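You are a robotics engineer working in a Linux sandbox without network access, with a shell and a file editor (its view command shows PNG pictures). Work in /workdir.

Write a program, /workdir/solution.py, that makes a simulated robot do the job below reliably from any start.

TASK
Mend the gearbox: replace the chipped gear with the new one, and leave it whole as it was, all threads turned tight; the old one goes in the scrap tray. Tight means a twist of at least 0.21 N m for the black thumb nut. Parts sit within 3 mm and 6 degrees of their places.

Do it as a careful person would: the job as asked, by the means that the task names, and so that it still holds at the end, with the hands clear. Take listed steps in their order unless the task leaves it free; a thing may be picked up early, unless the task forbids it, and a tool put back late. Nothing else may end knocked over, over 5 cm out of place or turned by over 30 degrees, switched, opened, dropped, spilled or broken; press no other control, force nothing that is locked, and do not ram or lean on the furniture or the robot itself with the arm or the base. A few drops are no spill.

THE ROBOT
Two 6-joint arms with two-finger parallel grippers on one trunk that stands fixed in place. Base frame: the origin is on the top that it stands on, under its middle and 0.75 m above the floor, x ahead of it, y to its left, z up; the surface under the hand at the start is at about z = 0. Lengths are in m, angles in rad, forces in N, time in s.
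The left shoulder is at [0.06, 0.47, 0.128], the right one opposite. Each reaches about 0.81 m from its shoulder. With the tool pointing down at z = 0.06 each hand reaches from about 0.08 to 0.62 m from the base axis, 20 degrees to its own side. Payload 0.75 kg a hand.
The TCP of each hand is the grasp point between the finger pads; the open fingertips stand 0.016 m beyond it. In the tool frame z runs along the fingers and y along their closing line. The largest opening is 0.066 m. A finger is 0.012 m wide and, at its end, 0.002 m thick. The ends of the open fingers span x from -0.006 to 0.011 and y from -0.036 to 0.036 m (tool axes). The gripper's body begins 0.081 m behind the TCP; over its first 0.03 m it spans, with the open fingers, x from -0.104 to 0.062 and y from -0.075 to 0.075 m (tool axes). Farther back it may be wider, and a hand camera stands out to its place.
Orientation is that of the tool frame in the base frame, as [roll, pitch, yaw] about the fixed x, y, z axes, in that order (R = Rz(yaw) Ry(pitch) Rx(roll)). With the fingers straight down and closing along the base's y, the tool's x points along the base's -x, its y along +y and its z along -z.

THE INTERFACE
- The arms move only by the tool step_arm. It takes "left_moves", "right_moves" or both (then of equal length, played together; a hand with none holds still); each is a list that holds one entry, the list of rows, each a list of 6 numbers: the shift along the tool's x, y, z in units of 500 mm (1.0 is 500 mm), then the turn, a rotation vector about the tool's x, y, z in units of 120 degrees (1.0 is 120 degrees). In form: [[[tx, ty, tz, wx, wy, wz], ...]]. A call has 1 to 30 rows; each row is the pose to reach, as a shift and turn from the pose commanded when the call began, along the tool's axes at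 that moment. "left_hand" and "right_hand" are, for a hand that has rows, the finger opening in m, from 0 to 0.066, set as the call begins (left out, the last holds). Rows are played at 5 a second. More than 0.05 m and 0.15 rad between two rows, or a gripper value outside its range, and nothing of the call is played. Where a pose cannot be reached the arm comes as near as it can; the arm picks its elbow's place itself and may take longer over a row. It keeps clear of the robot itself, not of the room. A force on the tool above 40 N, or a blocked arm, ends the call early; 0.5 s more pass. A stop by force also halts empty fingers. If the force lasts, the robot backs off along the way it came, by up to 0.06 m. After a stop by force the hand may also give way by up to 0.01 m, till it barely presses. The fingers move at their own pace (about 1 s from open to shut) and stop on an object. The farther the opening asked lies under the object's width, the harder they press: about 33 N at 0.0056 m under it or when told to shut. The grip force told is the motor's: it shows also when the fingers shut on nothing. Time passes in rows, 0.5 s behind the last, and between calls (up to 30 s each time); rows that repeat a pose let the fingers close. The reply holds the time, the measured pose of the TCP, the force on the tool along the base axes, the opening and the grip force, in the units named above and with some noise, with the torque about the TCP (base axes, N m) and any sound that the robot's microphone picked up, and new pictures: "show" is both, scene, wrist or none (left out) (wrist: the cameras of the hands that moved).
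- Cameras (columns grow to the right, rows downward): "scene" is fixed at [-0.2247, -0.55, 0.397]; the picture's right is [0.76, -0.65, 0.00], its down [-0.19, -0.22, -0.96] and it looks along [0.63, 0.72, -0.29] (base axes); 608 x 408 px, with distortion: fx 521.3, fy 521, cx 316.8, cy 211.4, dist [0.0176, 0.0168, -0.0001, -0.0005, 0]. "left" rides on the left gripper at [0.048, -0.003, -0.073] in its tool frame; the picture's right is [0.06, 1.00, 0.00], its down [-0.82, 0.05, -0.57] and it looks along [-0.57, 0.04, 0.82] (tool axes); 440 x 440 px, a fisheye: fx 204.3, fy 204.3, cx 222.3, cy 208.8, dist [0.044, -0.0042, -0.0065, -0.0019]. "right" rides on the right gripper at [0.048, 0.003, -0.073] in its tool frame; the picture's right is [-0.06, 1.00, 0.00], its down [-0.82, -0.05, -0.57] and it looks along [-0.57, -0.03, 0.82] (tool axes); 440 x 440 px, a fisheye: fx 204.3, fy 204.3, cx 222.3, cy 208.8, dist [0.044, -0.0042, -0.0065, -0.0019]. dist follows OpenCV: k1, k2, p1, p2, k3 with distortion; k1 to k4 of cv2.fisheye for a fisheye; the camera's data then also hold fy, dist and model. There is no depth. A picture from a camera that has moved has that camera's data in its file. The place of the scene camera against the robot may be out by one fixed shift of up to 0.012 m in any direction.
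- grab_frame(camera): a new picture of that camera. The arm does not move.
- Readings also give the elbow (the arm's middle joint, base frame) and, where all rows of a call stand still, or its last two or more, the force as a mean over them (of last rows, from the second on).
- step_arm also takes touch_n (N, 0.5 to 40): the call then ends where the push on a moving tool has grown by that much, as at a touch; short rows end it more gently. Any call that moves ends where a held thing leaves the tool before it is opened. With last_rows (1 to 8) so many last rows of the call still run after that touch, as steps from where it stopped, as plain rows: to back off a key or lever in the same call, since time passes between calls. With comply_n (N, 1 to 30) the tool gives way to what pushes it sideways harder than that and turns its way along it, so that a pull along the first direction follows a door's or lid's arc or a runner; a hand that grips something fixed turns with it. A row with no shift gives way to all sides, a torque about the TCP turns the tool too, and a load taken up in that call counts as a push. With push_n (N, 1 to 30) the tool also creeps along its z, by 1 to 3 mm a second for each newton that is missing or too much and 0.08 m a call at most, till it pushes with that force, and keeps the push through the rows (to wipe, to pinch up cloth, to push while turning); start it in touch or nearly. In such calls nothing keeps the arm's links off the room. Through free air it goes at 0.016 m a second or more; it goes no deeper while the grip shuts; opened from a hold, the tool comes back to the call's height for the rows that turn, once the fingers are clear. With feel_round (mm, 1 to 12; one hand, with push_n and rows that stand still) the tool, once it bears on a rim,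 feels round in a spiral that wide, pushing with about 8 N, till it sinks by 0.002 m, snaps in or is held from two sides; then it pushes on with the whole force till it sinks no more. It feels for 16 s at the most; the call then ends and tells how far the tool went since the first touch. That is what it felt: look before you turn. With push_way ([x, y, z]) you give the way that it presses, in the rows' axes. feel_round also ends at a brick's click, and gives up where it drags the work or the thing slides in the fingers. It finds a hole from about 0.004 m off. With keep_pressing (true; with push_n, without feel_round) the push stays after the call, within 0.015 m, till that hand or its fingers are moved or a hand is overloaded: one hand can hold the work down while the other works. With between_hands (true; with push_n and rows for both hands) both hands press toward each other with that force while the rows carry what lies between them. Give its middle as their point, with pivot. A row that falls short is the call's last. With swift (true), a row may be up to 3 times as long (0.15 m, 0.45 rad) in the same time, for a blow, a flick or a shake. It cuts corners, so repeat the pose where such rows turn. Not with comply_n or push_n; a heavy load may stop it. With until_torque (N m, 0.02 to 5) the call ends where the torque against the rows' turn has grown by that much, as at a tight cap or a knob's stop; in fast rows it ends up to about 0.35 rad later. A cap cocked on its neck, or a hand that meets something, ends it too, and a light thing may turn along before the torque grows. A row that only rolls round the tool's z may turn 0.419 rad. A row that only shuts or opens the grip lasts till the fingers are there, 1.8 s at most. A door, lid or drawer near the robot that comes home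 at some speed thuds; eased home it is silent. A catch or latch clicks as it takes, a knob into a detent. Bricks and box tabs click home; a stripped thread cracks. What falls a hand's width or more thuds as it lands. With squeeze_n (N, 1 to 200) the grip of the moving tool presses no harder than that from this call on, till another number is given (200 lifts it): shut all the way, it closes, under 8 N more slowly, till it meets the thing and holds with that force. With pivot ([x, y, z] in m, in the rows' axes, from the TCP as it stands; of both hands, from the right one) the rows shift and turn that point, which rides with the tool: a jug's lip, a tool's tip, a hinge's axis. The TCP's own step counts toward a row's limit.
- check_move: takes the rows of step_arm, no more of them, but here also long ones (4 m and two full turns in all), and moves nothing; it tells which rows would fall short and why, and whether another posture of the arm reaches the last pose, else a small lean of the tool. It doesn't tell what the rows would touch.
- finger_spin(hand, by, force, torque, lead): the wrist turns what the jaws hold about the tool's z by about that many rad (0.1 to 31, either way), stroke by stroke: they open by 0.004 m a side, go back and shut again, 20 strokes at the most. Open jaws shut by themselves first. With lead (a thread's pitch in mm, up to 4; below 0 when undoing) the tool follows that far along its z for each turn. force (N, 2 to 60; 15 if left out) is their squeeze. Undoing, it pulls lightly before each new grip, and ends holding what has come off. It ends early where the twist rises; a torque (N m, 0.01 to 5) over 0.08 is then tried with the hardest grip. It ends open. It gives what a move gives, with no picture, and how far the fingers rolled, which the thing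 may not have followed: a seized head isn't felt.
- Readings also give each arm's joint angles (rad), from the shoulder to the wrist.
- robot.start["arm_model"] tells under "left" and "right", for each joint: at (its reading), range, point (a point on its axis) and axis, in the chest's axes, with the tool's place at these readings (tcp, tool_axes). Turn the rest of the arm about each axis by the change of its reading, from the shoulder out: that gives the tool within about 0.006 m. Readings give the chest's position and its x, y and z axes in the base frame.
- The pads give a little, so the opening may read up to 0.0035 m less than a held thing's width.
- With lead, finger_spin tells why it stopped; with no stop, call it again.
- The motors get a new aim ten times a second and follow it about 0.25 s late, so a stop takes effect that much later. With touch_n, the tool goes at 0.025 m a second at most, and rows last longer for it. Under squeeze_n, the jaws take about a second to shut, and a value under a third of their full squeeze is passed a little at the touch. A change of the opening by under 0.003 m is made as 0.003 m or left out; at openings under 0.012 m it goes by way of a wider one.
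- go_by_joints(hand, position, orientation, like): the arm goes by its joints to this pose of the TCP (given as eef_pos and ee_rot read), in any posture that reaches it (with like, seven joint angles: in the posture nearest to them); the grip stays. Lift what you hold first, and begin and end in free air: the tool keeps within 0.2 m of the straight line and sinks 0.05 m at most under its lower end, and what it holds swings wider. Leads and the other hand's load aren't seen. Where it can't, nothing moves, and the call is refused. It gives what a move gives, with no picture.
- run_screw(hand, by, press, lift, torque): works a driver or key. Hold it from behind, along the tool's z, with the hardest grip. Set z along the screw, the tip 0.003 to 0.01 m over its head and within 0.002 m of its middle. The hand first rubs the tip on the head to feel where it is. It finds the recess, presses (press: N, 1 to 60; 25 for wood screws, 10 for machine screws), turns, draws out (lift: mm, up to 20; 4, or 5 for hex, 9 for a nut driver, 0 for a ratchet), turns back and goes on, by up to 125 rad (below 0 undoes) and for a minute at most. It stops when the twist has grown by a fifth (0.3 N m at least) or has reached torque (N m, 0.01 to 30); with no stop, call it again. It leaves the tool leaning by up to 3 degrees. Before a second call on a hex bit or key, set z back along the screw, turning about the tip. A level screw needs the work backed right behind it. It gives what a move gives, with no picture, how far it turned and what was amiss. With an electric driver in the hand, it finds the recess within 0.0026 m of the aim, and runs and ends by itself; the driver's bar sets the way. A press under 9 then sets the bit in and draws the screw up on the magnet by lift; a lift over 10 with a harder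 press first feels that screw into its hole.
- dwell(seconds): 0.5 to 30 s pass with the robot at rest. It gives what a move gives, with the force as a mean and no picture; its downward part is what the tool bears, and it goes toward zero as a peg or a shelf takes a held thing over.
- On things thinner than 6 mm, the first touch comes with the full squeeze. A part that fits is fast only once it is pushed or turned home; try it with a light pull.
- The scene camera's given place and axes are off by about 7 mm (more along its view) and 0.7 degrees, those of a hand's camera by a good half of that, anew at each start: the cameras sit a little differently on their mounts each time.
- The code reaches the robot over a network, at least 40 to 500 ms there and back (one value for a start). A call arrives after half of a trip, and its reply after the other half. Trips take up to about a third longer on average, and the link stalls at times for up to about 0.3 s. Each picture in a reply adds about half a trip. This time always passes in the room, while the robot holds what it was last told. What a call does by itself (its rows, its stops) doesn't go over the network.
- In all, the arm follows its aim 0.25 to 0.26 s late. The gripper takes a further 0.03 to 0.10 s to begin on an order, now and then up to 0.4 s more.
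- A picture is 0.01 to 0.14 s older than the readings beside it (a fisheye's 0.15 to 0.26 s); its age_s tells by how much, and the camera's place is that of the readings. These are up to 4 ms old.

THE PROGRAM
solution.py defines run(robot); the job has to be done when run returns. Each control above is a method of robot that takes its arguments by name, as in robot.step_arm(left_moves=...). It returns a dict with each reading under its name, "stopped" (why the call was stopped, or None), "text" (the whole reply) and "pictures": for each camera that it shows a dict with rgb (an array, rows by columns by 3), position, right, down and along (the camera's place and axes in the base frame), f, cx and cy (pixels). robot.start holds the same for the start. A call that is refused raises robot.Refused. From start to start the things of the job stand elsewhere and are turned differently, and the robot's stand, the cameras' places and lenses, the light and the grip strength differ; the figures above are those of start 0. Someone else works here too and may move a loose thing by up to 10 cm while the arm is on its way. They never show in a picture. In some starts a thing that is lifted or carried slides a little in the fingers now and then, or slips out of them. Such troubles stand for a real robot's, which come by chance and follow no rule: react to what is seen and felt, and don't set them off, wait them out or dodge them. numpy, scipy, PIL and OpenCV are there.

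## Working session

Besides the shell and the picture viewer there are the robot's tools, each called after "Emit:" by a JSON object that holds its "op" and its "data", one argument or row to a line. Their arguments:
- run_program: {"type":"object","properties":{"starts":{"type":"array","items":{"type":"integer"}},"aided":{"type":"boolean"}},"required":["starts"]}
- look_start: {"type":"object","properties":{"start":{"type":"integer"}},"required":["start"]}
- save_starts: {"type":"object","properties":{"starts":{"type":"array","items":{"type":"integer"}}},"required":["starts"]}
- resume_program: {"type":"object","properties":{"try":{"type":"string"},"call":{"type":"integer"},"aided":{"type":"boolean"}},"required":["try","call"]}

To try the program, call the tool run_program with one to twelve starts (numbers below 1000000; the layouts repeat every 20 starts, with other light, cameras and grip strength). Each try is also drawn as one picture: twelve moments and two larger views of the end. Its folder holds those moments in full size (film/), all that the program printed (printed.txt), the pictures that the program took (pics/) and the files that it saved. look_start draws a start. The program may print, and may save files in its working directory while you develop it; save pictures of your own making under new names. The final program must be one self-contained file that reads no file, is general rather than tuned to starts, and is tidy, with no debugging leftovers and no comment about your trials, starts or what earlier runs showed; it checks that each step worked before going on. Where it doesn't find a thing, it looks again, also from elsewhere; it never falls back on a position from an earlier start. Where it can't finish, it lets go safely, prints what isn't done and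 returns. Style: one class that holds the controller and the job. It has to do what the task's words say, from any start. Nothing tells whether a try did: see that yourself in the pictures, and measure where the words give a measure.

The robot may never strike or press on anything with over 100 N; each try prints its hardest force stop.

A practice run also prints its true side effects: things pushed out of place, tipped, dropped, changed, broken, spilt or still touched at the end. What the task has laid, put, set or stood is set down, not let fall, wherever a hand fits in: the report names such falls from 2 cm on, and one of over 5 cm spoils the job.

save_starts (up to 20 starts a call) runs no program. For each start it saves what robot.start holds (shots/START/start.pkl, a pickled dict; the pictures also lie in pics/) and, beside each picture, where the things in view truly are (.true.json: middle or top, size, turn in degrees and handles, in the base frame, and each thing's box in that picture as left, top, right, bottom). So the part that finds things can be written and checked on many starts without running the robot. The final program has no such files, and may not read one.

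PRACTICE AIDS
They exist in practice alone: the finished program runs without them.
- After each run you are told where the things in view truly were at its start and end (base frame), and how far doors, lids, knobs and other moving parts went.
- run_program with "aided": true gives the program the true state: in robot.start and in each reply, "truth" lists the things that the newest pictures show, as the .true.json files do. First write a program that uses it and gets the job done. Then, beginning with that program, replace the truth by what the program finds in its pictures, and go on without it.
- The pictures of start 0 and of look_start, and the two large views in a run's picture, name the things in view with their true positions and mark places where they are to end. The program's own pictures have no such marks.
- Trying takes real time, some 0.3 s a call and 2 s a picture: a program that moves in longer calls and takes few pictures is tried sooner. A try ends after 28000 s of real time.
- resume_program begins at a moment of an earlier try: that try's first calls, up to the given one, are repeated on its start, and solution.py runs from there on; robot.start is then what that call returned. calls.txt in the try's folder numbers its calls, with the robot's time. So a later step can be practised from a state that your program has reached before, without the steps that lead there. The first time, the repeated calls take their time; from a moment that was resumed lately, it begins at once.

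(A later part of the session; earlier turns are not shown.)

View /workdir/v/a.png

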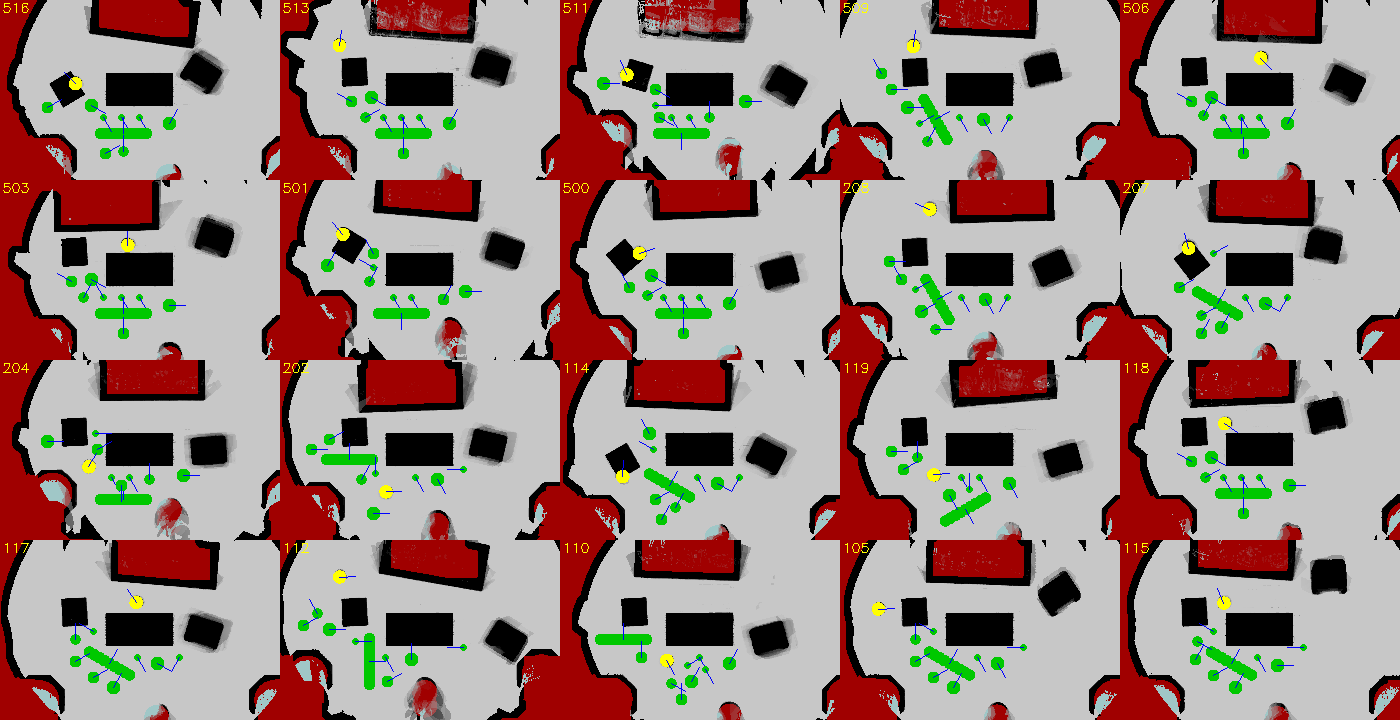

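```bash
cd /workdir && ls && cat build.sh && wc -l src/*.py
```

```text
__pycache__
a1.py
a10.py
a11.py
a12.py
a13.py
a14.py
a15.py
a16.py
a17.py
a18.py
a19.py
a2.py
a20.py
a21.py
a22.py
a23.py
a24.py
a25.py
a26.py
a3.py
a4.py
a5.py
a6.py
a7.py
a8.py
a9.py
ba.py
build.sh
calls.py
charts.py
dd.py
dev.py
drops.py
ed.py
ev.sh
exp.py
far.pkl
faults.py
gz.py
hist.py
job.py
job_v1.py
job_v2.py
job_v3.py
kin.py
lg.sh
lin.pkl
mont.py
mounts.pkl
off.py
pics
plot.py
pnp.pkl
runs
shots
show.py
solution.py
src
src_v2
src_v3
start0
tr.py
tw.py
txt.py
v
vis.py
cd /workdir; cat src/*.py > job.py; python3 -c "import job"
  137 src/10_geometry.py
  335 src/20_vision.py
  263 src/30_parts.py
  207 src/50_control.py
  100 src/55_calibration.py
  104 src/60_planning.py
   74 src/65_finding.py
  225 src/70_handling.py
  118 src/80_job.py
 1563 total
```

```bash
cd /workdir && cat src/60*.py src/70*.py
```

```text
    # ------------------------------------------------------------ room on the table

    def chart_tall_things(self):
        """Charts the heights of the leaning leaflet, the mast and the shoulders with their feet."""
        left, right = (self.shoulder(self.arms[name]) * [1, 1, 0] for name in ("left", "right"))
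        self.base = level((left + right) / 2, np.arctan2(*((left - right)[:2] * [-1, 1])))
        self.base = self.base @ frame([-self.active.points[0, 0], 0, 0])
        taken = ~opened(self.bare > 0.5, 0.024)
        big = opened(taken & (np.abs(CELLS) > np.add(BASE, 0.01)).any(2), 0.15)
        self.tall = 0.02 * big + 2.5 * distances(~big)
        self.tall += 0.03 * (disc(left, 0.125) | disc(right, 0.125))
        self.tall[disc(left, 0.08) | disc(right, 0.08)] = 1
        for x in (-0.01, -0.06):
            self.tall[disc(apply(self.base, [x, 0, 0]), 0.05)] = 1

    def heights_without(self, part):
        """Chart of the heights of the tray, the gearbox and all other parts."""
        solids = moved([prism(oblong(0.055, 0.07), 0, 0.028, UNSEEN),
                        prism(oblong(0.048, 0.063), 0, 0, UNSEEN)], self.tray) + fixed_solids()
        others = [other for other in self.parts if other is not part and other.pose is not None]
        for other in sorted(others, key=lambda each: each.pose[2, 3]):
            solids += moved(other.solids, other.pose)
        return relief(solids)

    def obstacles(self, part):
        """The same with the tall things, with what is not bare wood, and with what the fingers met."""
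        odd = cv2.medianBlur((self.bare < 0.5).astype(np.uint8), 5) > 0
        odd &= (np.abs(CELLS) > BASE).any(2)
        if part.pose[2, 3] < 0.04:
            odd &= ~cells_under(part, 0.014)
        snags = [disc(snag, 0.008) * (snag[2] + 0.006) for snag in self.snags]
        return np.max([self.heights_without(part), self.tall, 0.02 * odd] + snags, axis=0)

    def rate(self, arm, part, tools, load=np.zeros((0, 4))):
        """For each tool pose, the room round the hand when open for the part, and a cost."""
        discs = np.vstack([hand_discs(opening_for(part)), load])
        gaps = np.c_[clearances(self.obstacles(part), tools, discs), 0.01 - self.reach(arm, tools)]
        gaps[np.abs(wrap(heading(tools) - self.bearing(arm, tools[:, :3, 3]))) > SWING - 0.15] = -1
        lowest = (tools[:, 2, :3] @ discs[:-len(load) or None, :3].T).min(1) + tools[:, 2, 3]
        return gaps.min(1), (np.exp(-gaps / 0.007).sum(1) + 300 * np.maximum(0.003 - lowest, 0)
                             + 0.01 * np.abs(wrap(heading(tools) + arm.side * np.pi / 2)))

    def grasp_pose(self, arm, part, like=None):
        """The best tool pose for taking the part; it is pitched only where there is no other way."""
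        own, square = yaw_of(part.pose), -arm.side * np.pi / 2
        turns, pitches = np.arange(72) * np.pi / 36, (0, 0.35, -0.35)
        if over_pin(part):
            turns, pitches = np.array([square - own]), (0,)
        elif part.sort == "plate":
            turns = np.array([square, -square])
        if part.teeth:  # a finger spans two teeth
            period = (2 - part.teeth % 2) * np.pi / part.teeth
            turns += wrap(np.pi / part.teeth + np.pi / 2 - turns, period)
        turns, pitches = np.array(list(product(turns, pitches))).T
        tools = np.array([part.pose @ downward([0, 0, 0.006], turn) @ twist([0, 0, 0, 0, pitch, 0])
                          @ frame([0, 0, 0.006] - GRIP_POINT) for turn, pitch in zip(turns, pitches)])
        costs = self.rate(arm, part, tools)[1] + 2 * (pitches != 0)
        if part.sort == "plate":  # so that it goes back the same way round
            costs += 1.5 * (turns != square)
        if like is not None:
            costs += 1e3 * (norm((tools - like)[:, :3, :3], axis=(1, 2)) > 0.45)
        return tools[costs.argmin()]

    def hover_pose(self, part, grasp):
        """The lowest pose over a grasp from which the wide open hand can safely look at it."""
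        tools = np.array([above(grasp @ frame([0, 0, -0.04]), z) for z in np.arange(0, 0.1, 0.01)])
        room = clearances(self.heights_without(part), tools, hand_discs(OPEN)).min(1)
        return tools[np.minimum(room, 0.003).argmax()]

    def free_spot(self, part, grip, *arms):
        """The first arm's tool pose for laying the part on a spot that is roomy for all the arms."""
        spots = CELLS[::2, ::2][self.bare[::2, ::2] > 0.5]
        x, y, _ = apply(inv(self.base), np.c_[spots, np.zeros(len(spots))]).T
        spans = np.array([norm(spots - self.shoulder(arm)[:2], axis=1) for arm in arms])
        usable = (x > 0.03) & (np.abs(y) < 0.54) & (spots[:, 0] < 0.2)
        usable &= (spans.min(0) > 0.2) & (spans.max(0) < 0.55)
        drawback = (0.02 * norm(spots, axis=1) + 0.1 * np.maximum(spans.max(0) - 0.48, 0)
                    + 0.15 * np.maximum(0.2 - np.hypot(x, y), 0) + 0.5 * np.maximum(spots[:, 0] - 0.07, 0))
        spots, drawback, room = spots[usable], drawback[usable], 0.026
        turned = np.array([laying(grip, [0, 0, 0], yaw) for yaw in np.arange(12) * np.pi / 6])
        tools = np.array([frame([*spot, 0]) for spot in spots])[:, None] @ turned
        load = footprint(part)
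        load[:, :3] = apply(grip, load[:, :3])
        for arm in arms[::-1]:
            rooms, costs = np.reshape(self.rate(arm, part, tools.reshape(-1, 4, 4), load), (2, -1, 12))
            room = np.minimum(room, rooms[np.arange(len(spots)), costs.argmin(1)])
        if arms[0] is arms[-1] and self.stack[-1].fitted:
            for kept_free in (self.relay, self.new_gear.pose[:2, 3]):
                room = np.minimum(room, norm(spots - kept_free, axis=1) - 0.045 - footprint(part)[-1].sum())
        best = np.argmax(room - drawback)
        if room[best] < -0.002:
            raise RuntimeError(f"there is no room to put the {part.name} down")
        return tools[best, costs[best].argmin()]

    def arm_for(self, *poses):
        """The arm that reaches all of these part poses best, or None if neither does."""
        strains = {}
        for name, arm in self.arms.items():
            tools = [downward([*pose[:2, 3], 0.15 if pose[2, 3] > 0.03 else 0.06], 0) for pose in poses]
            strain = max(self.reach(arm, tool) for tool in tools)
            if strain < 0 or len(poses) == 1:
                strains[name] = strain - 0.012 * (arm is self.active and strain < 0)
        return self.arms[min(strains, key=strains.get)] if strains else None

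    # ------------------------------------------------------------ handling parts

    def foot(self, arm):
        """Height of the held part's underside."""
        return (self.tool(arm) @ arm.grip)[2, 3]

    def home_in(self, arm, part):
        """Hovers over a part until it is seen right under the fingers; gives the grasp, or None."""
        goal = self.grasp_pose(arm, part)
        for attempt in range(4):
            self.travel(arm, self.hover_pose(part, goal), 0.001, opening=OPEN)
            if part.fitted:
                found = match_on_pin(self.look(arm), part, part.pose)
            elif over_pin(part):
                found = match_caught(self.look(arm), part, part.pose)
            else:
                floor = at_cells(self.heights_without(part), part.pose[:2, 3])
                found = match_lying(self.look(arm), part, part.pose, floor)
            if found.score > part.least_score:
                part.pose = found.pose
            elif not part.fitted:
                break
            if over_pin(part):
                part.pose[2, 3] = max(part.pose[2, 3], part.seat[2, 3])
            last, goal = goal, self.grasp_pose(arm, part, goal if attempt else None)
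            if norm(difference(goal, last)[:3]) < 0.008 and norm(difference(goal, last)[3:]) < 0.33:
                return goal
        return None

    def lower_onto(self, arm, part, offset=0.0):
        """Lowers the open fingers round a part."""
        goal = self.home_in(arm, part)
        if goal is None:
            raise RuntimeError(f"the {part.name} is not where it was")
        goal = goal @ frame([offset, 0, 0])
        self.move(arm, goal @ frame([0, 0, -0.02]), 0.006, opening=opening_for(part))
        self.trim(arm, goal @ frame([0, 0, -0.02]), GRIP_POINT, 0.002)
        for _ in range(3):
            if self.move(arm, goal @ frame([0, 0, -0.007]), 0.004):
                self.move(arm, above(goal, 0.0005), 0.003)
            if (self.tool(arm) - goal)[2, 3] < 0.006:
                self.trim(arm, goal, GRIP_POINT, 0.0012)
            miss = (self.tool(arm) - goal)[:3] @ np.r_[GRIP_POINT, 1]
            if norm(miss[:2]) < 0.002 and abs(miss[2]) < 0.0027:
                return
        if norm(miss) > 0.004:
            self.snags += [apply(self.tool(arm), [0, side * self.gap(arm) / 2, TIP]) for side in (-1, 1)]
            raise RuntimeError(f"the fingers do not get down round the {part.name}")

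    def lift(self, arm, part):
        """Lifts the part that the fingers have shut on."""
        if not self.grips(arm, part):
            raise RuntimeError(f"the fingers missed the {part.name}")
        if part.fitted and part.teeth:
            part.seat = level(part.seat[:3, 3], yaw_of(part.pose))
        arm.held, arm.grip, part.fitted = part, inv(self.tool(arm)) @ part.pose, False
        arm.grip[1, 3] = 0
        self.rise(arm, 0.16 if part.pose[2, 3] > 0.03 else 0.06)
        self.measure_grip(arm)

    def pick(self, arm, part):
        if part.sort == "nut" and norm((part.pose - part.seat)[:3, 3]) < THREAD_LENGTH + 0.002:
            self.unscrew(arm, part)
        else:
            self.lower_onto(arm, part)
            self.set_fingers(arm, 0, squeeze_n=200)
        self.lift(arm, part)

    def sink(self, arm, z, force):
        """Lets the held part down under a light push; tells whether it got to the height z."""
        for _ in range(6):
            before = self.foot(arm)
            self.press(arm, force, np.zeros(int(np.clip((before - z) / 0.002 + 4, 5, 30))))
            if self.foot(arm) < z + 0.002 or self.foot(arm) > before - 0.0007:
                break
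        return self.foot(arm) < z + 0.002

    def let_go(self, arm, part):
        """Eases off, opens the fingers and backs away; returns a picture of the part."""
        if arm.held:
            arm.held, part.pose = None, self.tool(arm) @ arm.grip
            self.step(arm, [[0, 0, -0.003, 0, 0, 0]])
        self.step(arm, [[0, 0, -0.002, 0, 0, 0]] * 4, 2 * part.radius + 0.013)
        self.rise(arm, self.tool(arm)[2, 3] + 0.04)
        self.set_fingers(arm, OPEN)
        return self.look(arm)

    def put_down(self, arm, goal):
        """Sets the held part down with the tool at the goal; returns a picture of it."""
        part, position = arm.held, (goal @ arm.grip)[:3, 3]
        self.travel(arm, above(goal, 0.045))
        self.measure_grip(arm)
        lowest = min(low[:, 2].min() for low, _, _ in moved(part.solids, goal @ arm.grip))
        self.move(arm, above(goal, position[2] - lowest + 0.01), 0.005)
        self.sink(arm, position[2] - 0.001, 4)
        if self.foot(arm) > position[2] + 0.008:
            self.bare[disc(position, 0.04)] = 0
            raise RuntimeError(f"something lies where the {part.name} was to go")
        view = self.let_go(arm, part)
        found = match_lying(view, part, part.pose, position[2])
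        if found.score < part.least_score:
            raise RuntimeError(f"the {part.name} does not lie where it was put")
        part.pose = found.pose
        return view

    def seat_pose(self, arm):
        """The tool pose that puts the held part in its seat, turned as it was."""
        part = arm.held
        yaw = -arm.side * np.pi / 2
        if part.sort == "nut":
            yaw = self.bearing(arm, part.seat[:3, 3]) + SWING - 0.1
        turn = yaw_of(inv(part.seat) @ downward([0, 0, 0], yaw) @ arm.grip)
        if part.teeth or part.sort == "plate":
            turn -= wrap(turn, 2 * np.pi / (part.teeth or 2))
        return part.seat @ level([0, 0, 0], turn) @ inv(arm.grip)

    def mesh(self, gear, view):
        """Turns a gear's seat so that its teeth fit between those of its mate, if that is on."""
        for mate in self.parts:
            if gear.teeth and mate.teeth and mate.fitted and mate.seat[2, 3] == gear.seat[2, 3]:
                found = match_on_pin(view, mate, mate.pose)
                if found.score > mate.least_score:
                    mate.pose = found.pose
                way = np.sign(mate.seat[1, 3]) * np.pi / 2
                phase = way - (np.pi + mate.teeth * (way + yaw_of(mate.pose))) / gear.teeth
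                gear.seat = level(gear.seat[:3, 3], phase)

    def slip_on(self, arm):
        """Slips the held part over its shaft or stud and down to where it comes to rest."""
        part = arm.held
        seat, clear = part.seat[2, 3], part.pin_top - part.seat[2, 3]
        rest = seat + THREAD_LENGTH * (part.sort == "nut")
        self.travel(arm, above(self.seat_pose(arm), clear + 0.016))
        for attempt in range(4):
            self.mesh(part, self.measure_grip(arm))
            goal = self.seat_pose(arm)
            if not is_square(arm.grip):
                raise RuntimeError(f"the {part.name} has slid in the fingers")
            self.move(arm, above(goal, clear + 0.008), 0.003)
            self.trim(arm, goal, arm.grip[:3, 3], 0.0005, 0.004 if part.sort == "plate" else 0.015, 8)
            entered = self.sink(arm, max(rest, part.pin_top - 0.01), 3)
            if not entered and attempt:
                self.press(arm, 4, np.zeros(5), feel_round=3)
                entered = self.foot(arm) < part.pin_top - 0.003
            if entered and not self.sink(arm, rest, 6) and part.teeth:
                self.press(arm, 8, 3.5 / part.teeth * np.sin(np.linspace(0, 4 * np.pi, 29)))
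                self.sink(arm, rest, 10)
            if self.foot(arm) < rest + 0.002:
                return
            self.rise(arm, goal[2, 3] + clear + 0.024)
        raise RuntimeError(f"the {part.name} does not go on")

    # ------------------------------------------------------------ the thumb nuts

    @staticmethod
    def wrist(arm):
        """The wrist's roll, growing in the way that tightens."""
        return arm.q[5] * np.sign(arm.axes[5] @ arm.tool[:3, 2])

    def roll(self, arm, angle, opening=None, pace=0.38, **options):
        """Sets the fingers, then rolls the wrist alone; returns how far it went."""
        count, start = int(abs(angle) / pace) + 1, self.wrist(arm)
        rows = [[0, 0, 0, 0, 0, angle * k / count] for k in range(opening is None, count + 1)]
        self.step(arm, rows, opening, **options)
        return self.wrist(arm) - start

    def regrip(self, arm, nut, way):
        """Opens the fingers, winds the wrist back and centres it on the nut again."""
        self.roll(arm, -way * SWING - self.wrist(arm), 2 * nut.radius + 0.011)
        height = (nut.pose[2, 3] + NUT_Z) / 2 + TIP + 0.003
        goal = downward([*nut.seat[:2, 3], height], heading(self.tool(arm)))
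        if norm(self.tool(arm)[:2, 2]) > 0.03:
            self.move(arm, goal)
        for _ in range(4):
            high = self.tool(arm)[2, 3] - goal[2, 3]
            if abs(high) > 0.0025:
                self.step(arm, [[0, 0, high, 0, 0, 0]])
        self.trim(arm, goal, np.zeros(3), 0.0012)

    def stroke(self, arm, nut, way, **options):
        """Turns the nut as far as the wrist goes; way 1 tightens."""
        self.regrip(arm, nut, way)
        turned = self.roll(arm, 2 * way * SWING, 0, **options)
        if not self.reply["stopped"] and not self.grips(arm, nut):
            raise RuntimeError(f"the fingers missed the {nut.name}")
        nut.pose = above(nut.pose, -turned * THREAD_PITCH / (2 * np.pi))
        nut.pose[2, 3] = np.clip(nut.pose[2, 3], NUT_Z, NUT_Z + THREAD_LENGTH)

    def unscrew(self, arm, nut):
        """Turns the nut off its thread; ends with the fingers shut on it."""
        self.lower_onto(arm, nut, GRIP_POINT[0])
        self.step(arm, [[0, 0, -0.003, 0, 0, 0]])
        nut.pose, nut.fitted = nut.seat, False
        for count in range(1, 24):
            self.stroke(arm, nut, -1, squeeze_n=200)
            if count * SWING / np.pi > THREAD_LENGTH / THREAD_PITCH + 1:
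                pose = self.tool(arm)
                self.move(arm, above(pose, 0.006), 0.002)
                if self.tool(arm)[2, 3] > pose[2, 3] + 0.0025:
                    nut.pose = self.tool(arm) @ inv(pose) @ nut.pose
                    return
        raise RuntimeError(f"the {nut.name} does not come off")

    def tighten(self, arm, nut):
        """Turns the nut on in small steps with the hardest grip; tells whether it is tight."""
        self.regrip(arm, nut, 1)
        self.set_fingers(arm, 0, squeeze_n=200)
        twists = [0.0]
        while len(twists) < 20 and max(twists) < TWIST_AIM and max(twists[:-5], default=0) < 0.2:
            self.step(arm, [[0, 0, 0, 0, 0, 0.07]] * 3)
            twists.append(self.reply[arm.name + "_ft_torque"][2])
        return max(twists) > TWIST_LEAST

    def screw_down(self, arm, nut):
        """Starts the held nut on its thread, runs it down, and tightens it twice over."""
        self.press(arm, 3, np.linspace(0, SWING - self.wrist(arm), 28)[1:])
        arm.held, nut.pose = None, above(nut.seat, THREAD_LENGTH - THREAD_PITCH / 2)
        for _ in range(20):
            self.stroke(arm, nut, 1, squeeze_n=20, until_torque=0.12)
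            if self.reply["stopped"] and self.tighten(arm, nut) and self.tighten(arm, nut):
                if nut.pose[2, 3] > NUT_Z + 0.002:
                    raise RuntimeError(f"the {nut.name} jams on its thread")
                return
        raise RuntimeError(f"the {nut.name} does not get tight")
```

```bash
cd /workdir && cat src/80*.py src/65*.py src/50*.py
```

```text
    # ------------------------------------------------------------ the job

    def get_ready(self):
        views = []
        for name in ("right", "left"):
            self.calibrate(self.arms[name])
            views += self.survey(self.arms[name])
        self.chart_tall_things()
        if not self.spot_tray(views):
            self.search_tray()
        if not self.spot(self.new_gear, views):
            self.search(self.new_gear)
        self.relay = self.free_spot(self.stack[-1], downward(GRIP_POINT, 0), *self.arms.values())[:2, 3]

    def park(self, arm, *takers):
        self.put_down(arm, self.free_spot(arm.held, arm.grip, arm, *takers))

    def fetch(self, part, destination):
        """Gets a part squarely into a hand that reaches its destination, if need be via the table."""
        direct = self.arm_for(part.pose, destination)
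        arm, taker = direct or self.arm_for(part.pose), direct or self.arm_for(destination)
        self.pick(arm, part)
        if arm is not taker or not is_square(arm.grip):
            self.park(arm, taker)
            self.pick(taker, part)
        return taker

    def take_off(self, part):
        if part.pose[2, 3] > 0.008:
            arm = self.arm_for(part.pose)
            self.pick(arm, part)
            self.park(arm)

    def in_tray(self, part):
        return (np.abs(apply(inv(self.tray), part.pose[:3, 3])) < [0.03, 0.045, 0.004]).all()

    def scrap(self, part):
        if not self.in_tray(part):
            arm = self.fetch(part, self.tray)
            self.search_tray()
            bearing = self.bearing(arm, self.tray[:3, 3])
            yaw = bearing + wrap(yaw_of(self.tray) - bearing, np.pi)
            if not self.spot_tray([self.put_down(arm, laying(arm.grip, self.tray[:3, 3], yaw))]):
                self.search_tray()
        if not self.in_tray(part):
            raise RuntimeError(f"the {part.name} missed the tray")

    def put_on(self, part):
        if part.sort == "nut" or norm((part.pose - part.seat)[:3, 3]) > 0.0015:
            arm = self.fetch(part, part.seat)
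            self.slip_on(arm)
            if part.sort == "nut":
                self.screw_down(arm, part)
            found = match_on_pin(self.let_go(arm, part), part, part.seat)
            if found.score < part.least_score:
                raise RuntimeError(f"the {part.name} does not show in its seat")
            part.pose = found.pose
        part.fitted = True

    def recover(self, part):
        """After a mishap, gets the part to lie in a known place and the hand empty."""
        arm = self.active
        if arm.held:
            self.rise(arm, 0.16)
            self.park(arm)
        else:
            self.set_fingers(arm, max(self.gap(arm), 2 * part.radius + 0.014), squeeze_n=200)
            self.rise(arm, 0.16)
            self.search(part)

    def steps(self):
        *others, chipped = self.stack
        return ([(self.take_off, part) for part in others] + [(self.scrap, chipped)]
                + [(self.put_on, part) for part in [self.new_gear] + others[::-1]])

    def carry_out(self, step, part):
        for tries_left in range(RETRIES, -1, -1):
            try:
                if tries_left < RETRIES:
                    self.recover(part)
                return step(part)
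            except RuntimeError as mishap:
                if not tries_left:
                    raise
                print(f"Trying again: {mishap}.")

    def give_up(self):
        """Sets down what is held, on a free spot or else where it is, and takes the hand away."""
        arm = self.active
        with suppress(RuntimeError, self.robot.Refused):
            if arm.held:
                self.recover(arm.held)
        with suppress(RuntimeError, self.robot.Refused):
            if arm.held:
                self.sink(arm, 0, 4)
        with suppress(RuntimeError, self.robot.Refused):
            arm.held = None
            self.set_fingers(arm, self.gap(arm) + 0.014, squeeze_n=200)
            self.rise(arm, 0.16)
            self.rest(arm)

    def mend(self):
        steps = self.steps()
        try:
            self.get_ready()
            while steps:
                self.carry_out(*steps[0])
                del steps[0]
            self.rest(self.active)
            print("The gearbox is mended.")
        except (RuntimeError, self.robot.Refused) as mishap:
            print(f"Stopped: {mishap}. Not done:",
                  ", ".join(f"{step.__name__.replace('_', ' ')} the {part.name}" for step, part in steps))
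            self.give_up()


def run(robot):
    GearboxRepair(robot).mend()
    # ------------------------------------------------------------ finding things

    def spot(self, part, views):
        """Looks closely at what resembles the part in the pictures; tells whether it was there."""
        allowed = np.any([disc(self.shoulder(arm), 0.64) for arm in self.arms.values()], axis=0)
        allowed &= (self.tall == 0) & ~disc([0, SHAFT_Y], 0.022) & ~disc([0, -SHAFT_Y], 0.03)
        for other in self.parts:
            if other is not part and other.pose is not None and "plate" not in (part.sort, other.sort):
                allowed &= ~disc(other.pose[:, 3], 0.012)
        last, heights = part.pose, self.heights_without(part)
        options = [option for view in views for option in scan(view, part, allowed, heights)]
        for option in sorted(options, key=lambda each: -each.score)[:3]:
            if option.score > 0.5 and at_cells(allowed, option.pose[:2, 3]):
                part.pose = option.pose
                grasp = self.home_in(self.arm_for(part.pose), part)
                if grasp is not None and at_cells(allowed, part.pose[:2, 3]):
                    return True
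                allowed &= ~disc(option.pose[:, 3], 0.01)
        part.pose = last
        return False

    def views_around(self, position):
        """Pictures of a place from one side after another, then of the whole table."""
        arm, room = self.arm_for(frame([*position[:2], 0])), distances(self.tall > 0)
        for swing in (0, 1.4, -1.4):
            goal = downward([*position[:2], TRAVEL_Z], self.bearing(arm, position) + swing)
            while at_cells(room, goal[:2, 3]) < 0.08 and abs(goal[0, 3]) > 0.07:
                goal[0, 3] *= 0.95
            yield [self.look_from(arm, goal)]
        for yaw in (np.pi / 2, 0.3):
            for other in sorted(self.arms.values(), key=lambda each: each is not self.active):
                yield self.survey(other, yaw)

    def on_its_pin(self, part, view):
        """Whether the part sits on its shaft or stud, at its seat or caught higher up."""
        heights = np.arange(0, part.pin_top - part.seat[2, 3], 0.003)
        best = max((match_caught(view, part, above(part.seat, z)) for z in heights),
                   key=lambda option: option.score - 50 * norm((option.pose - part.seat)[:2, 3]))
        if best.score > part.least_score:
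            part.pose = best.pose
        return best.score > part.least_score

    def search(self, part):
        """Finds a part that is not where it was thought to be."""
        last = np.zeros(3) if part.pose is None else part.pose[:3, 3]
        near_pin = over_pin(part, 0.015)
        for views in self.views_around(last):
            if near_pin and self.on_its_pin(part, views[0]) or self.spot(part, views):
                return
        raise RuntimeError(f"the {part.name} is nowhere to be seen")

    def spot_tray(self, views):
        """Takes the tray's pose from the pictures; tells whether one of them shows it whole."""
        best = min((patch for view in views for patch in red_patches(view)),
                   key=lambda patch: patch.miss, default=Record(miss=1))
        if best.miss < 0.06:
            self.tray = best.pose
        return best.miss < 0.018

    def search_tray(self):
        last = np.array([0, -0.25, 0]) if self.tray is None else self.tray[:3, 3]
        if not any(self.spot_tray(views) for views in self.views_around(last)):
            raise RuntimeError("the scrap tray is nowhere to be seen")

    def measure_grip(self, arm):
        """Sees how the held part really lies in the fingers; returns the picture."""
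        view, tool, part = self.look(arm), self.tool(arm), arm.held
        found = likelier(part, *(match(view, part, tool @ arm.grip, spread, tool[:3, :3])
                                 for spread in (HELD, HELD_ASKEW)))
        if found.score < 0.7 * part.least_score:
            raise RuntimeError(f"the {part.name} does not show in the fingers")
        part.pose, arm.grip = found.pose, inv(tool) @ found.pose
        return view

OPEN = 0.066
TRAVEL_Z = 0.17
REACH = ([0.02, 0.13, 0.17, 0.25], [0.595, 0.565, 0.55, 0.5])  # by height, from the shoulder
SWING = 1.9  # how far the wrist is rolled either way
GRIP_POINT = np.array([0.003, 0, TIP + 0.004])  # where a held part's frame lies in the tool's
TWIST_AIM, TWIST_LEAST = 0.4, 0.32  # N m as read, which includes the wrist's friction
RETRIES = 5
SHIFT_UNIT, TURN_UNIT = 0.5, np.radians(120)


def opening_for(part):
    return min(OPEN, 2 * part.radius + 0.016)


def is_square(grip):
    return grip[2, 2] < -np.cos(0.14) and norm(grip[:3, 3] - GRIP_POINT) < 0.007


def laying(grip, position, yaw):
    """The tool pose with a heading at which a part in this grip lies flat at a position."""
    return level(position, yaw - heading(inv(grip))) @ inv(grip)


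class GearboxRepair:
    """The controller of both arms, and the job."""

    def __init__(self, robot):
        self.robot = robot
        self.reply = robot.start
        self.arms = {name: self.make_arm(name) for name in ("left", "right")}
        self.stack = make_parts()
        self.new_gear = make_gear("new gear", 25, -1, 1)
        self.new_gear.fitted, self.new_gear.pose = False, None
        self.fixed_gear = make_gear("fixed gear", 19, 1, 1)
        self.parts = self.stack + [self.new_gear, self.fixed_gear]
        self.bare, self.seen = np.zeros((2, *CELLS.shape[:2]))
        self.active = self.arms["left"]
        self.snags = []
        self.base = self.tall = self.tray = self.relay = None
        self.read_joints()

    def make_arm(self, name):
        model = self.robot.start["arm_model"][name]
        chest = np.round(self.robot.start["chest position"], 3)
        tool_axes = Rotation.from_matrix(np.transpose(model["tool_axes"])).as_matrix()
        limits = np.array(model["range"])[JOINTS].T + [[0.03], [-0.03]]
        limits[0, 2] = 0.33
        arm = Record(name=name, side=1 if name == "left" else -1, limits=limits,
                     zero=np.array(model["at"])[JOINTS], axes=unit(np.array(model["axis"])[JOINTS]),
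                     points=np.array(model["point"])[JOINTS] + chest,
                     tool=frame(model["tcp"] + chest, tool_axes), stand=np.eye(4),
                     errors=np.zeros(len(ERROR_SIZE)), sightings=[], wind=np.zeros(6),
                     held=None, grip=None)
        arm.mount = inv(arm.tool) @ make_view(self.robot.start["pictures"][name]).read
        return arm

    # ------------------------------------------------------------ readings and moves

    def call(self, control, **arguments):
        self.reply = getattr(self.robot, control)(**arguments)
        self.read_joints()
        return self.reply

    def read_joints(self):
        """The joint and the pose readings are both rounded, so their mean is used."""
        for name, arm in self.arms.items():
            q = np.array(self.reply[name + "_joint angles"])[JOINTS]
            axes = Rotation.from_euler("xyz", self.reply[name + "_ee_rot"]).as_matrix()
            arm.q = (q + joints_for(arm, frame(self.reply[name + "_eef_pos"], axes), q)) / 2

    def gap(self, arm):
        return self.reply[arm.name + "_finger_gap"]

    def grips(self, arm, part):
        return -0.002 < 2 * part.radius - self.gap(arm) < (0.012 if part.teeth else 0.005)

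    @staticmethod
    def tool(arm):
        return chain(arm, arm.q, arm.errors)[0]

    def step(self, arm, rows, opening=None, **options):
        """Plays rows in m and rad along the tool's axes; tells whether they ran to their end."""
        rows = np.asarray(rows) / np.repeat([SHIFT_UNIT, TURN_UNIT], 3)
        options[arm.name + "_moves"] = [rows.tolist()]
        if opening is not None:
            options[arm.name + "_hand"] = float(min(opening, OPEN))
        start = arm.q
        stopped = self.call("step_arm", **options)["stopped"]
        wind = np.where(np.abs(arm.q - start) > 0.003, np.sign(arm.q - start) * DEAD_BAND, arm.wind)
        arm.wind = np.zeros(6) if stopped else wind
        if arm.held and ("left the tool" in str(stopped) or not self.grips(arm, arm.held)):
            part, arm.held = arm.held, None
            part.pose = self.tool(arm) @ arm.grip
            raise RuntimeError(f"the {part.name} slipped out of the fingers")
        return not stopped

    def play(self, arm, path, **options):
        """Plays a path of joint angles, leading each joint by its dead band."""
        for begin in range(0, len(path), 30):
            start, rows = arm.q, []
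            origin, wind, aim = inv(chain(arm, start + arm.wind)[0]), arm.wind, start
            for q in path[begin:begin + 30]:
                moves = np.abs(q - aim) > 0.0004 + 0.1 * DEAD_BAND
                wind = np.where(moves, np.sign(q - aim) * DEAD_BAND, wind)
                aim = np.where(moves, q, aim)
                rows.append(difference(origin @ chain(arm, aim + wind)[0], np.eye(4)))
            if not self.step(arm, rows, **options):
                return False
            followed = (arm.q - start) * np.sign(wind) > 0.003
            arm.wind = np.where(followed, wind, np.clip(aim + wind - arm.q, -DEAD_BAND, DEAD_BAND))
        return True

    def line(self, arm, goal, pace=0.02, start=None):
        """Joint path along a straight line, slowing down at its end."""
        q = arm.q if start is None else start
        pose = chain(arm, q, arm.errors)[0]
        shift = goal[:3, 3] - pose[:3, 3]
        swing = self.wrist_turn(arm, goal) - self.wrist_turn(arm, pose)
        lean = rotvec(rot([0, 0, -swing]) @ goal[:3, :3] @ pose[:3, :3].T)
        count = int(max(norm(shift) / pace, (abs(swing) + norm(lean)) / 0.1)) + 1
        shares = np.arange(1.0, count + 1)
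        if norm(shift) / count > 0.006 or abs(swing) > 0.1:
            shares = np.r_[0.3, shares[:-1], count - 0.4, count - 0.1, count]
        path = []
        for share in shares / count:
            axes = rot([0, 0, swing * share]) @ rot(lean * share) @ pose[:3, :3]
            q = joints_for(arm, frame(pose[:3, 3] + shift * share, axes), q, arm.errors)
            path.append(q)
        return path

    @staticmethod
    def shoulder(arm):
        return apply(arm.stand, arm.points[1] + arm.errors[12:15])

    def bearing(self, arm, positions):
        """The heading from the arm's shoulder to one position or many."""
        x, y = ((positions - self.shoulder(arm)) @ arm.stand[:3, :2]).T
        return np.arctan2(y, x) + rotvec(arm.stand[:3, :3])[2]

    def wrist_turn(self, arm, pose):
        """The pose's heading, counted so that it never passes the wrist's stop."""
        bearing = self.bearing(arm, pose[:3, 3])
        return bearing + wrap(heading(pose) - bearing)

    def reach(self, arm, poses):
        """How far tool poses lie beyond the arm's reach; negative if within."""
        wrists = (poses @ [*WRIST, 1])[..., :3]
        return (norm((wrists - self.shoulder(arm))[..., :2], axis=-1)
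                - np.interp(wrists[..., 2] + WRIST[2], *REACH))

    def move(self, arm, goal, pace=0.02, **options):
        return self.play(arm, self.line(arm, goal, pace), **options)

    def travel(self, arm, goal, slack=0.0, **options):
        """Goes to the goal, if it is far then over the top, with the other arm out of the way.

        With slack, it stays that far within its reach, and as near as it gets is near enough.
        """
        if arm is not self.active:
            self.rest(self.active)
            self.active = arm
        for pace in (0.025, 0.012, 0.006):
            pose, path, stops = self.tool(arm), [], [goal]
            if norm((goal - pose)[:2, 3]) > 0.03 or abs(wrap(heading(goal) - heading(pose))) > 0.3:
                stops[:0] = [above(end, TRAVEL_Z - end[2, 3]) for end in (pose, goal)
                             if end[2, 3] < TRAVEL_Z - 0.012]
            for stop in stops:
                inward = unit((self.shoulder(arm) - stop[:3, 3]) * [1, 1, 0])
                stop = frame(inward * max(0, self.reach(arm, stop) + slack)) @ stop
                path += self.line(arm, stop, pace, path[-1] if path else None)
            if self.play(arm, path, **options) and (slack or norm((self.tool(arm) - stop)[:3, 3]) < 0.02):
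                return
        raise RuntimeError(f"the {arm.name} arm is held up on its way")

    def rest(self, arm):
        self.travel(arm, arm.stand @ downward([0.26, arm.side * 0.45, 0.25], -arm.side * 0.5))

    def trim(self, arm, goal, point, within, turn_within=0.03, tries=5):
        """Brings a point of the tool onto its goal sideways with the easy-going wrist alone."""
        for _ in range(tries):
            pose, jacobian, _ = chain(arm, arm.q, arm.errors)
            miss = np.r_[(apply(goal, point) - apply(pose, point))[:2], difference(goal, pose)[5]]
            if norm(miss[:2]) < within and abs(miss[2]) < turn_within:
                return
            jacobian[:3] += np.cross(jacobian[3:].T, pose[:3, :3] @ point).T
            step = np.linalg.solve(jacobian[[0, 1, 5], 3:], miss)
            self.play(arm, [arm.q + np.r_[0, 0, 0, np.clip(0.8 * step, -0.03, 0.03)]])

    def rise(self, arm, z):
        """Draws the tool straight up to a height, at a pace that a snag can stop."""
        goal = above(self.tool(arm), z - self.tool(arm)[2, 3])
        for _ in range(6):
            path = self.line(arm, goal, 0.005)
            if self.tool(arm)[2, 3] > chain(arm, path[-1], arm.errors)[0][2, 3] - 0.008:
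                return
            self.play(arm, path)
        raise RuntimeError(f"the {arm.name} hand does not come free")

    def press(self, arm, force, turns, **options):
        """Presses straight down for as many rows as there are turns about the vertical."""
        down = -self.tool(arm)[2, :3]
        self.step(arm, [[0, 0, 0, *(down * turn)] for turn in turns], push_n=force,
                  push_way=down.tolist(), **options)

    def set_fingers(self, arm, opening, **options):
        self.step(arm, np.zeros((1, 6)), opening, **options)
```

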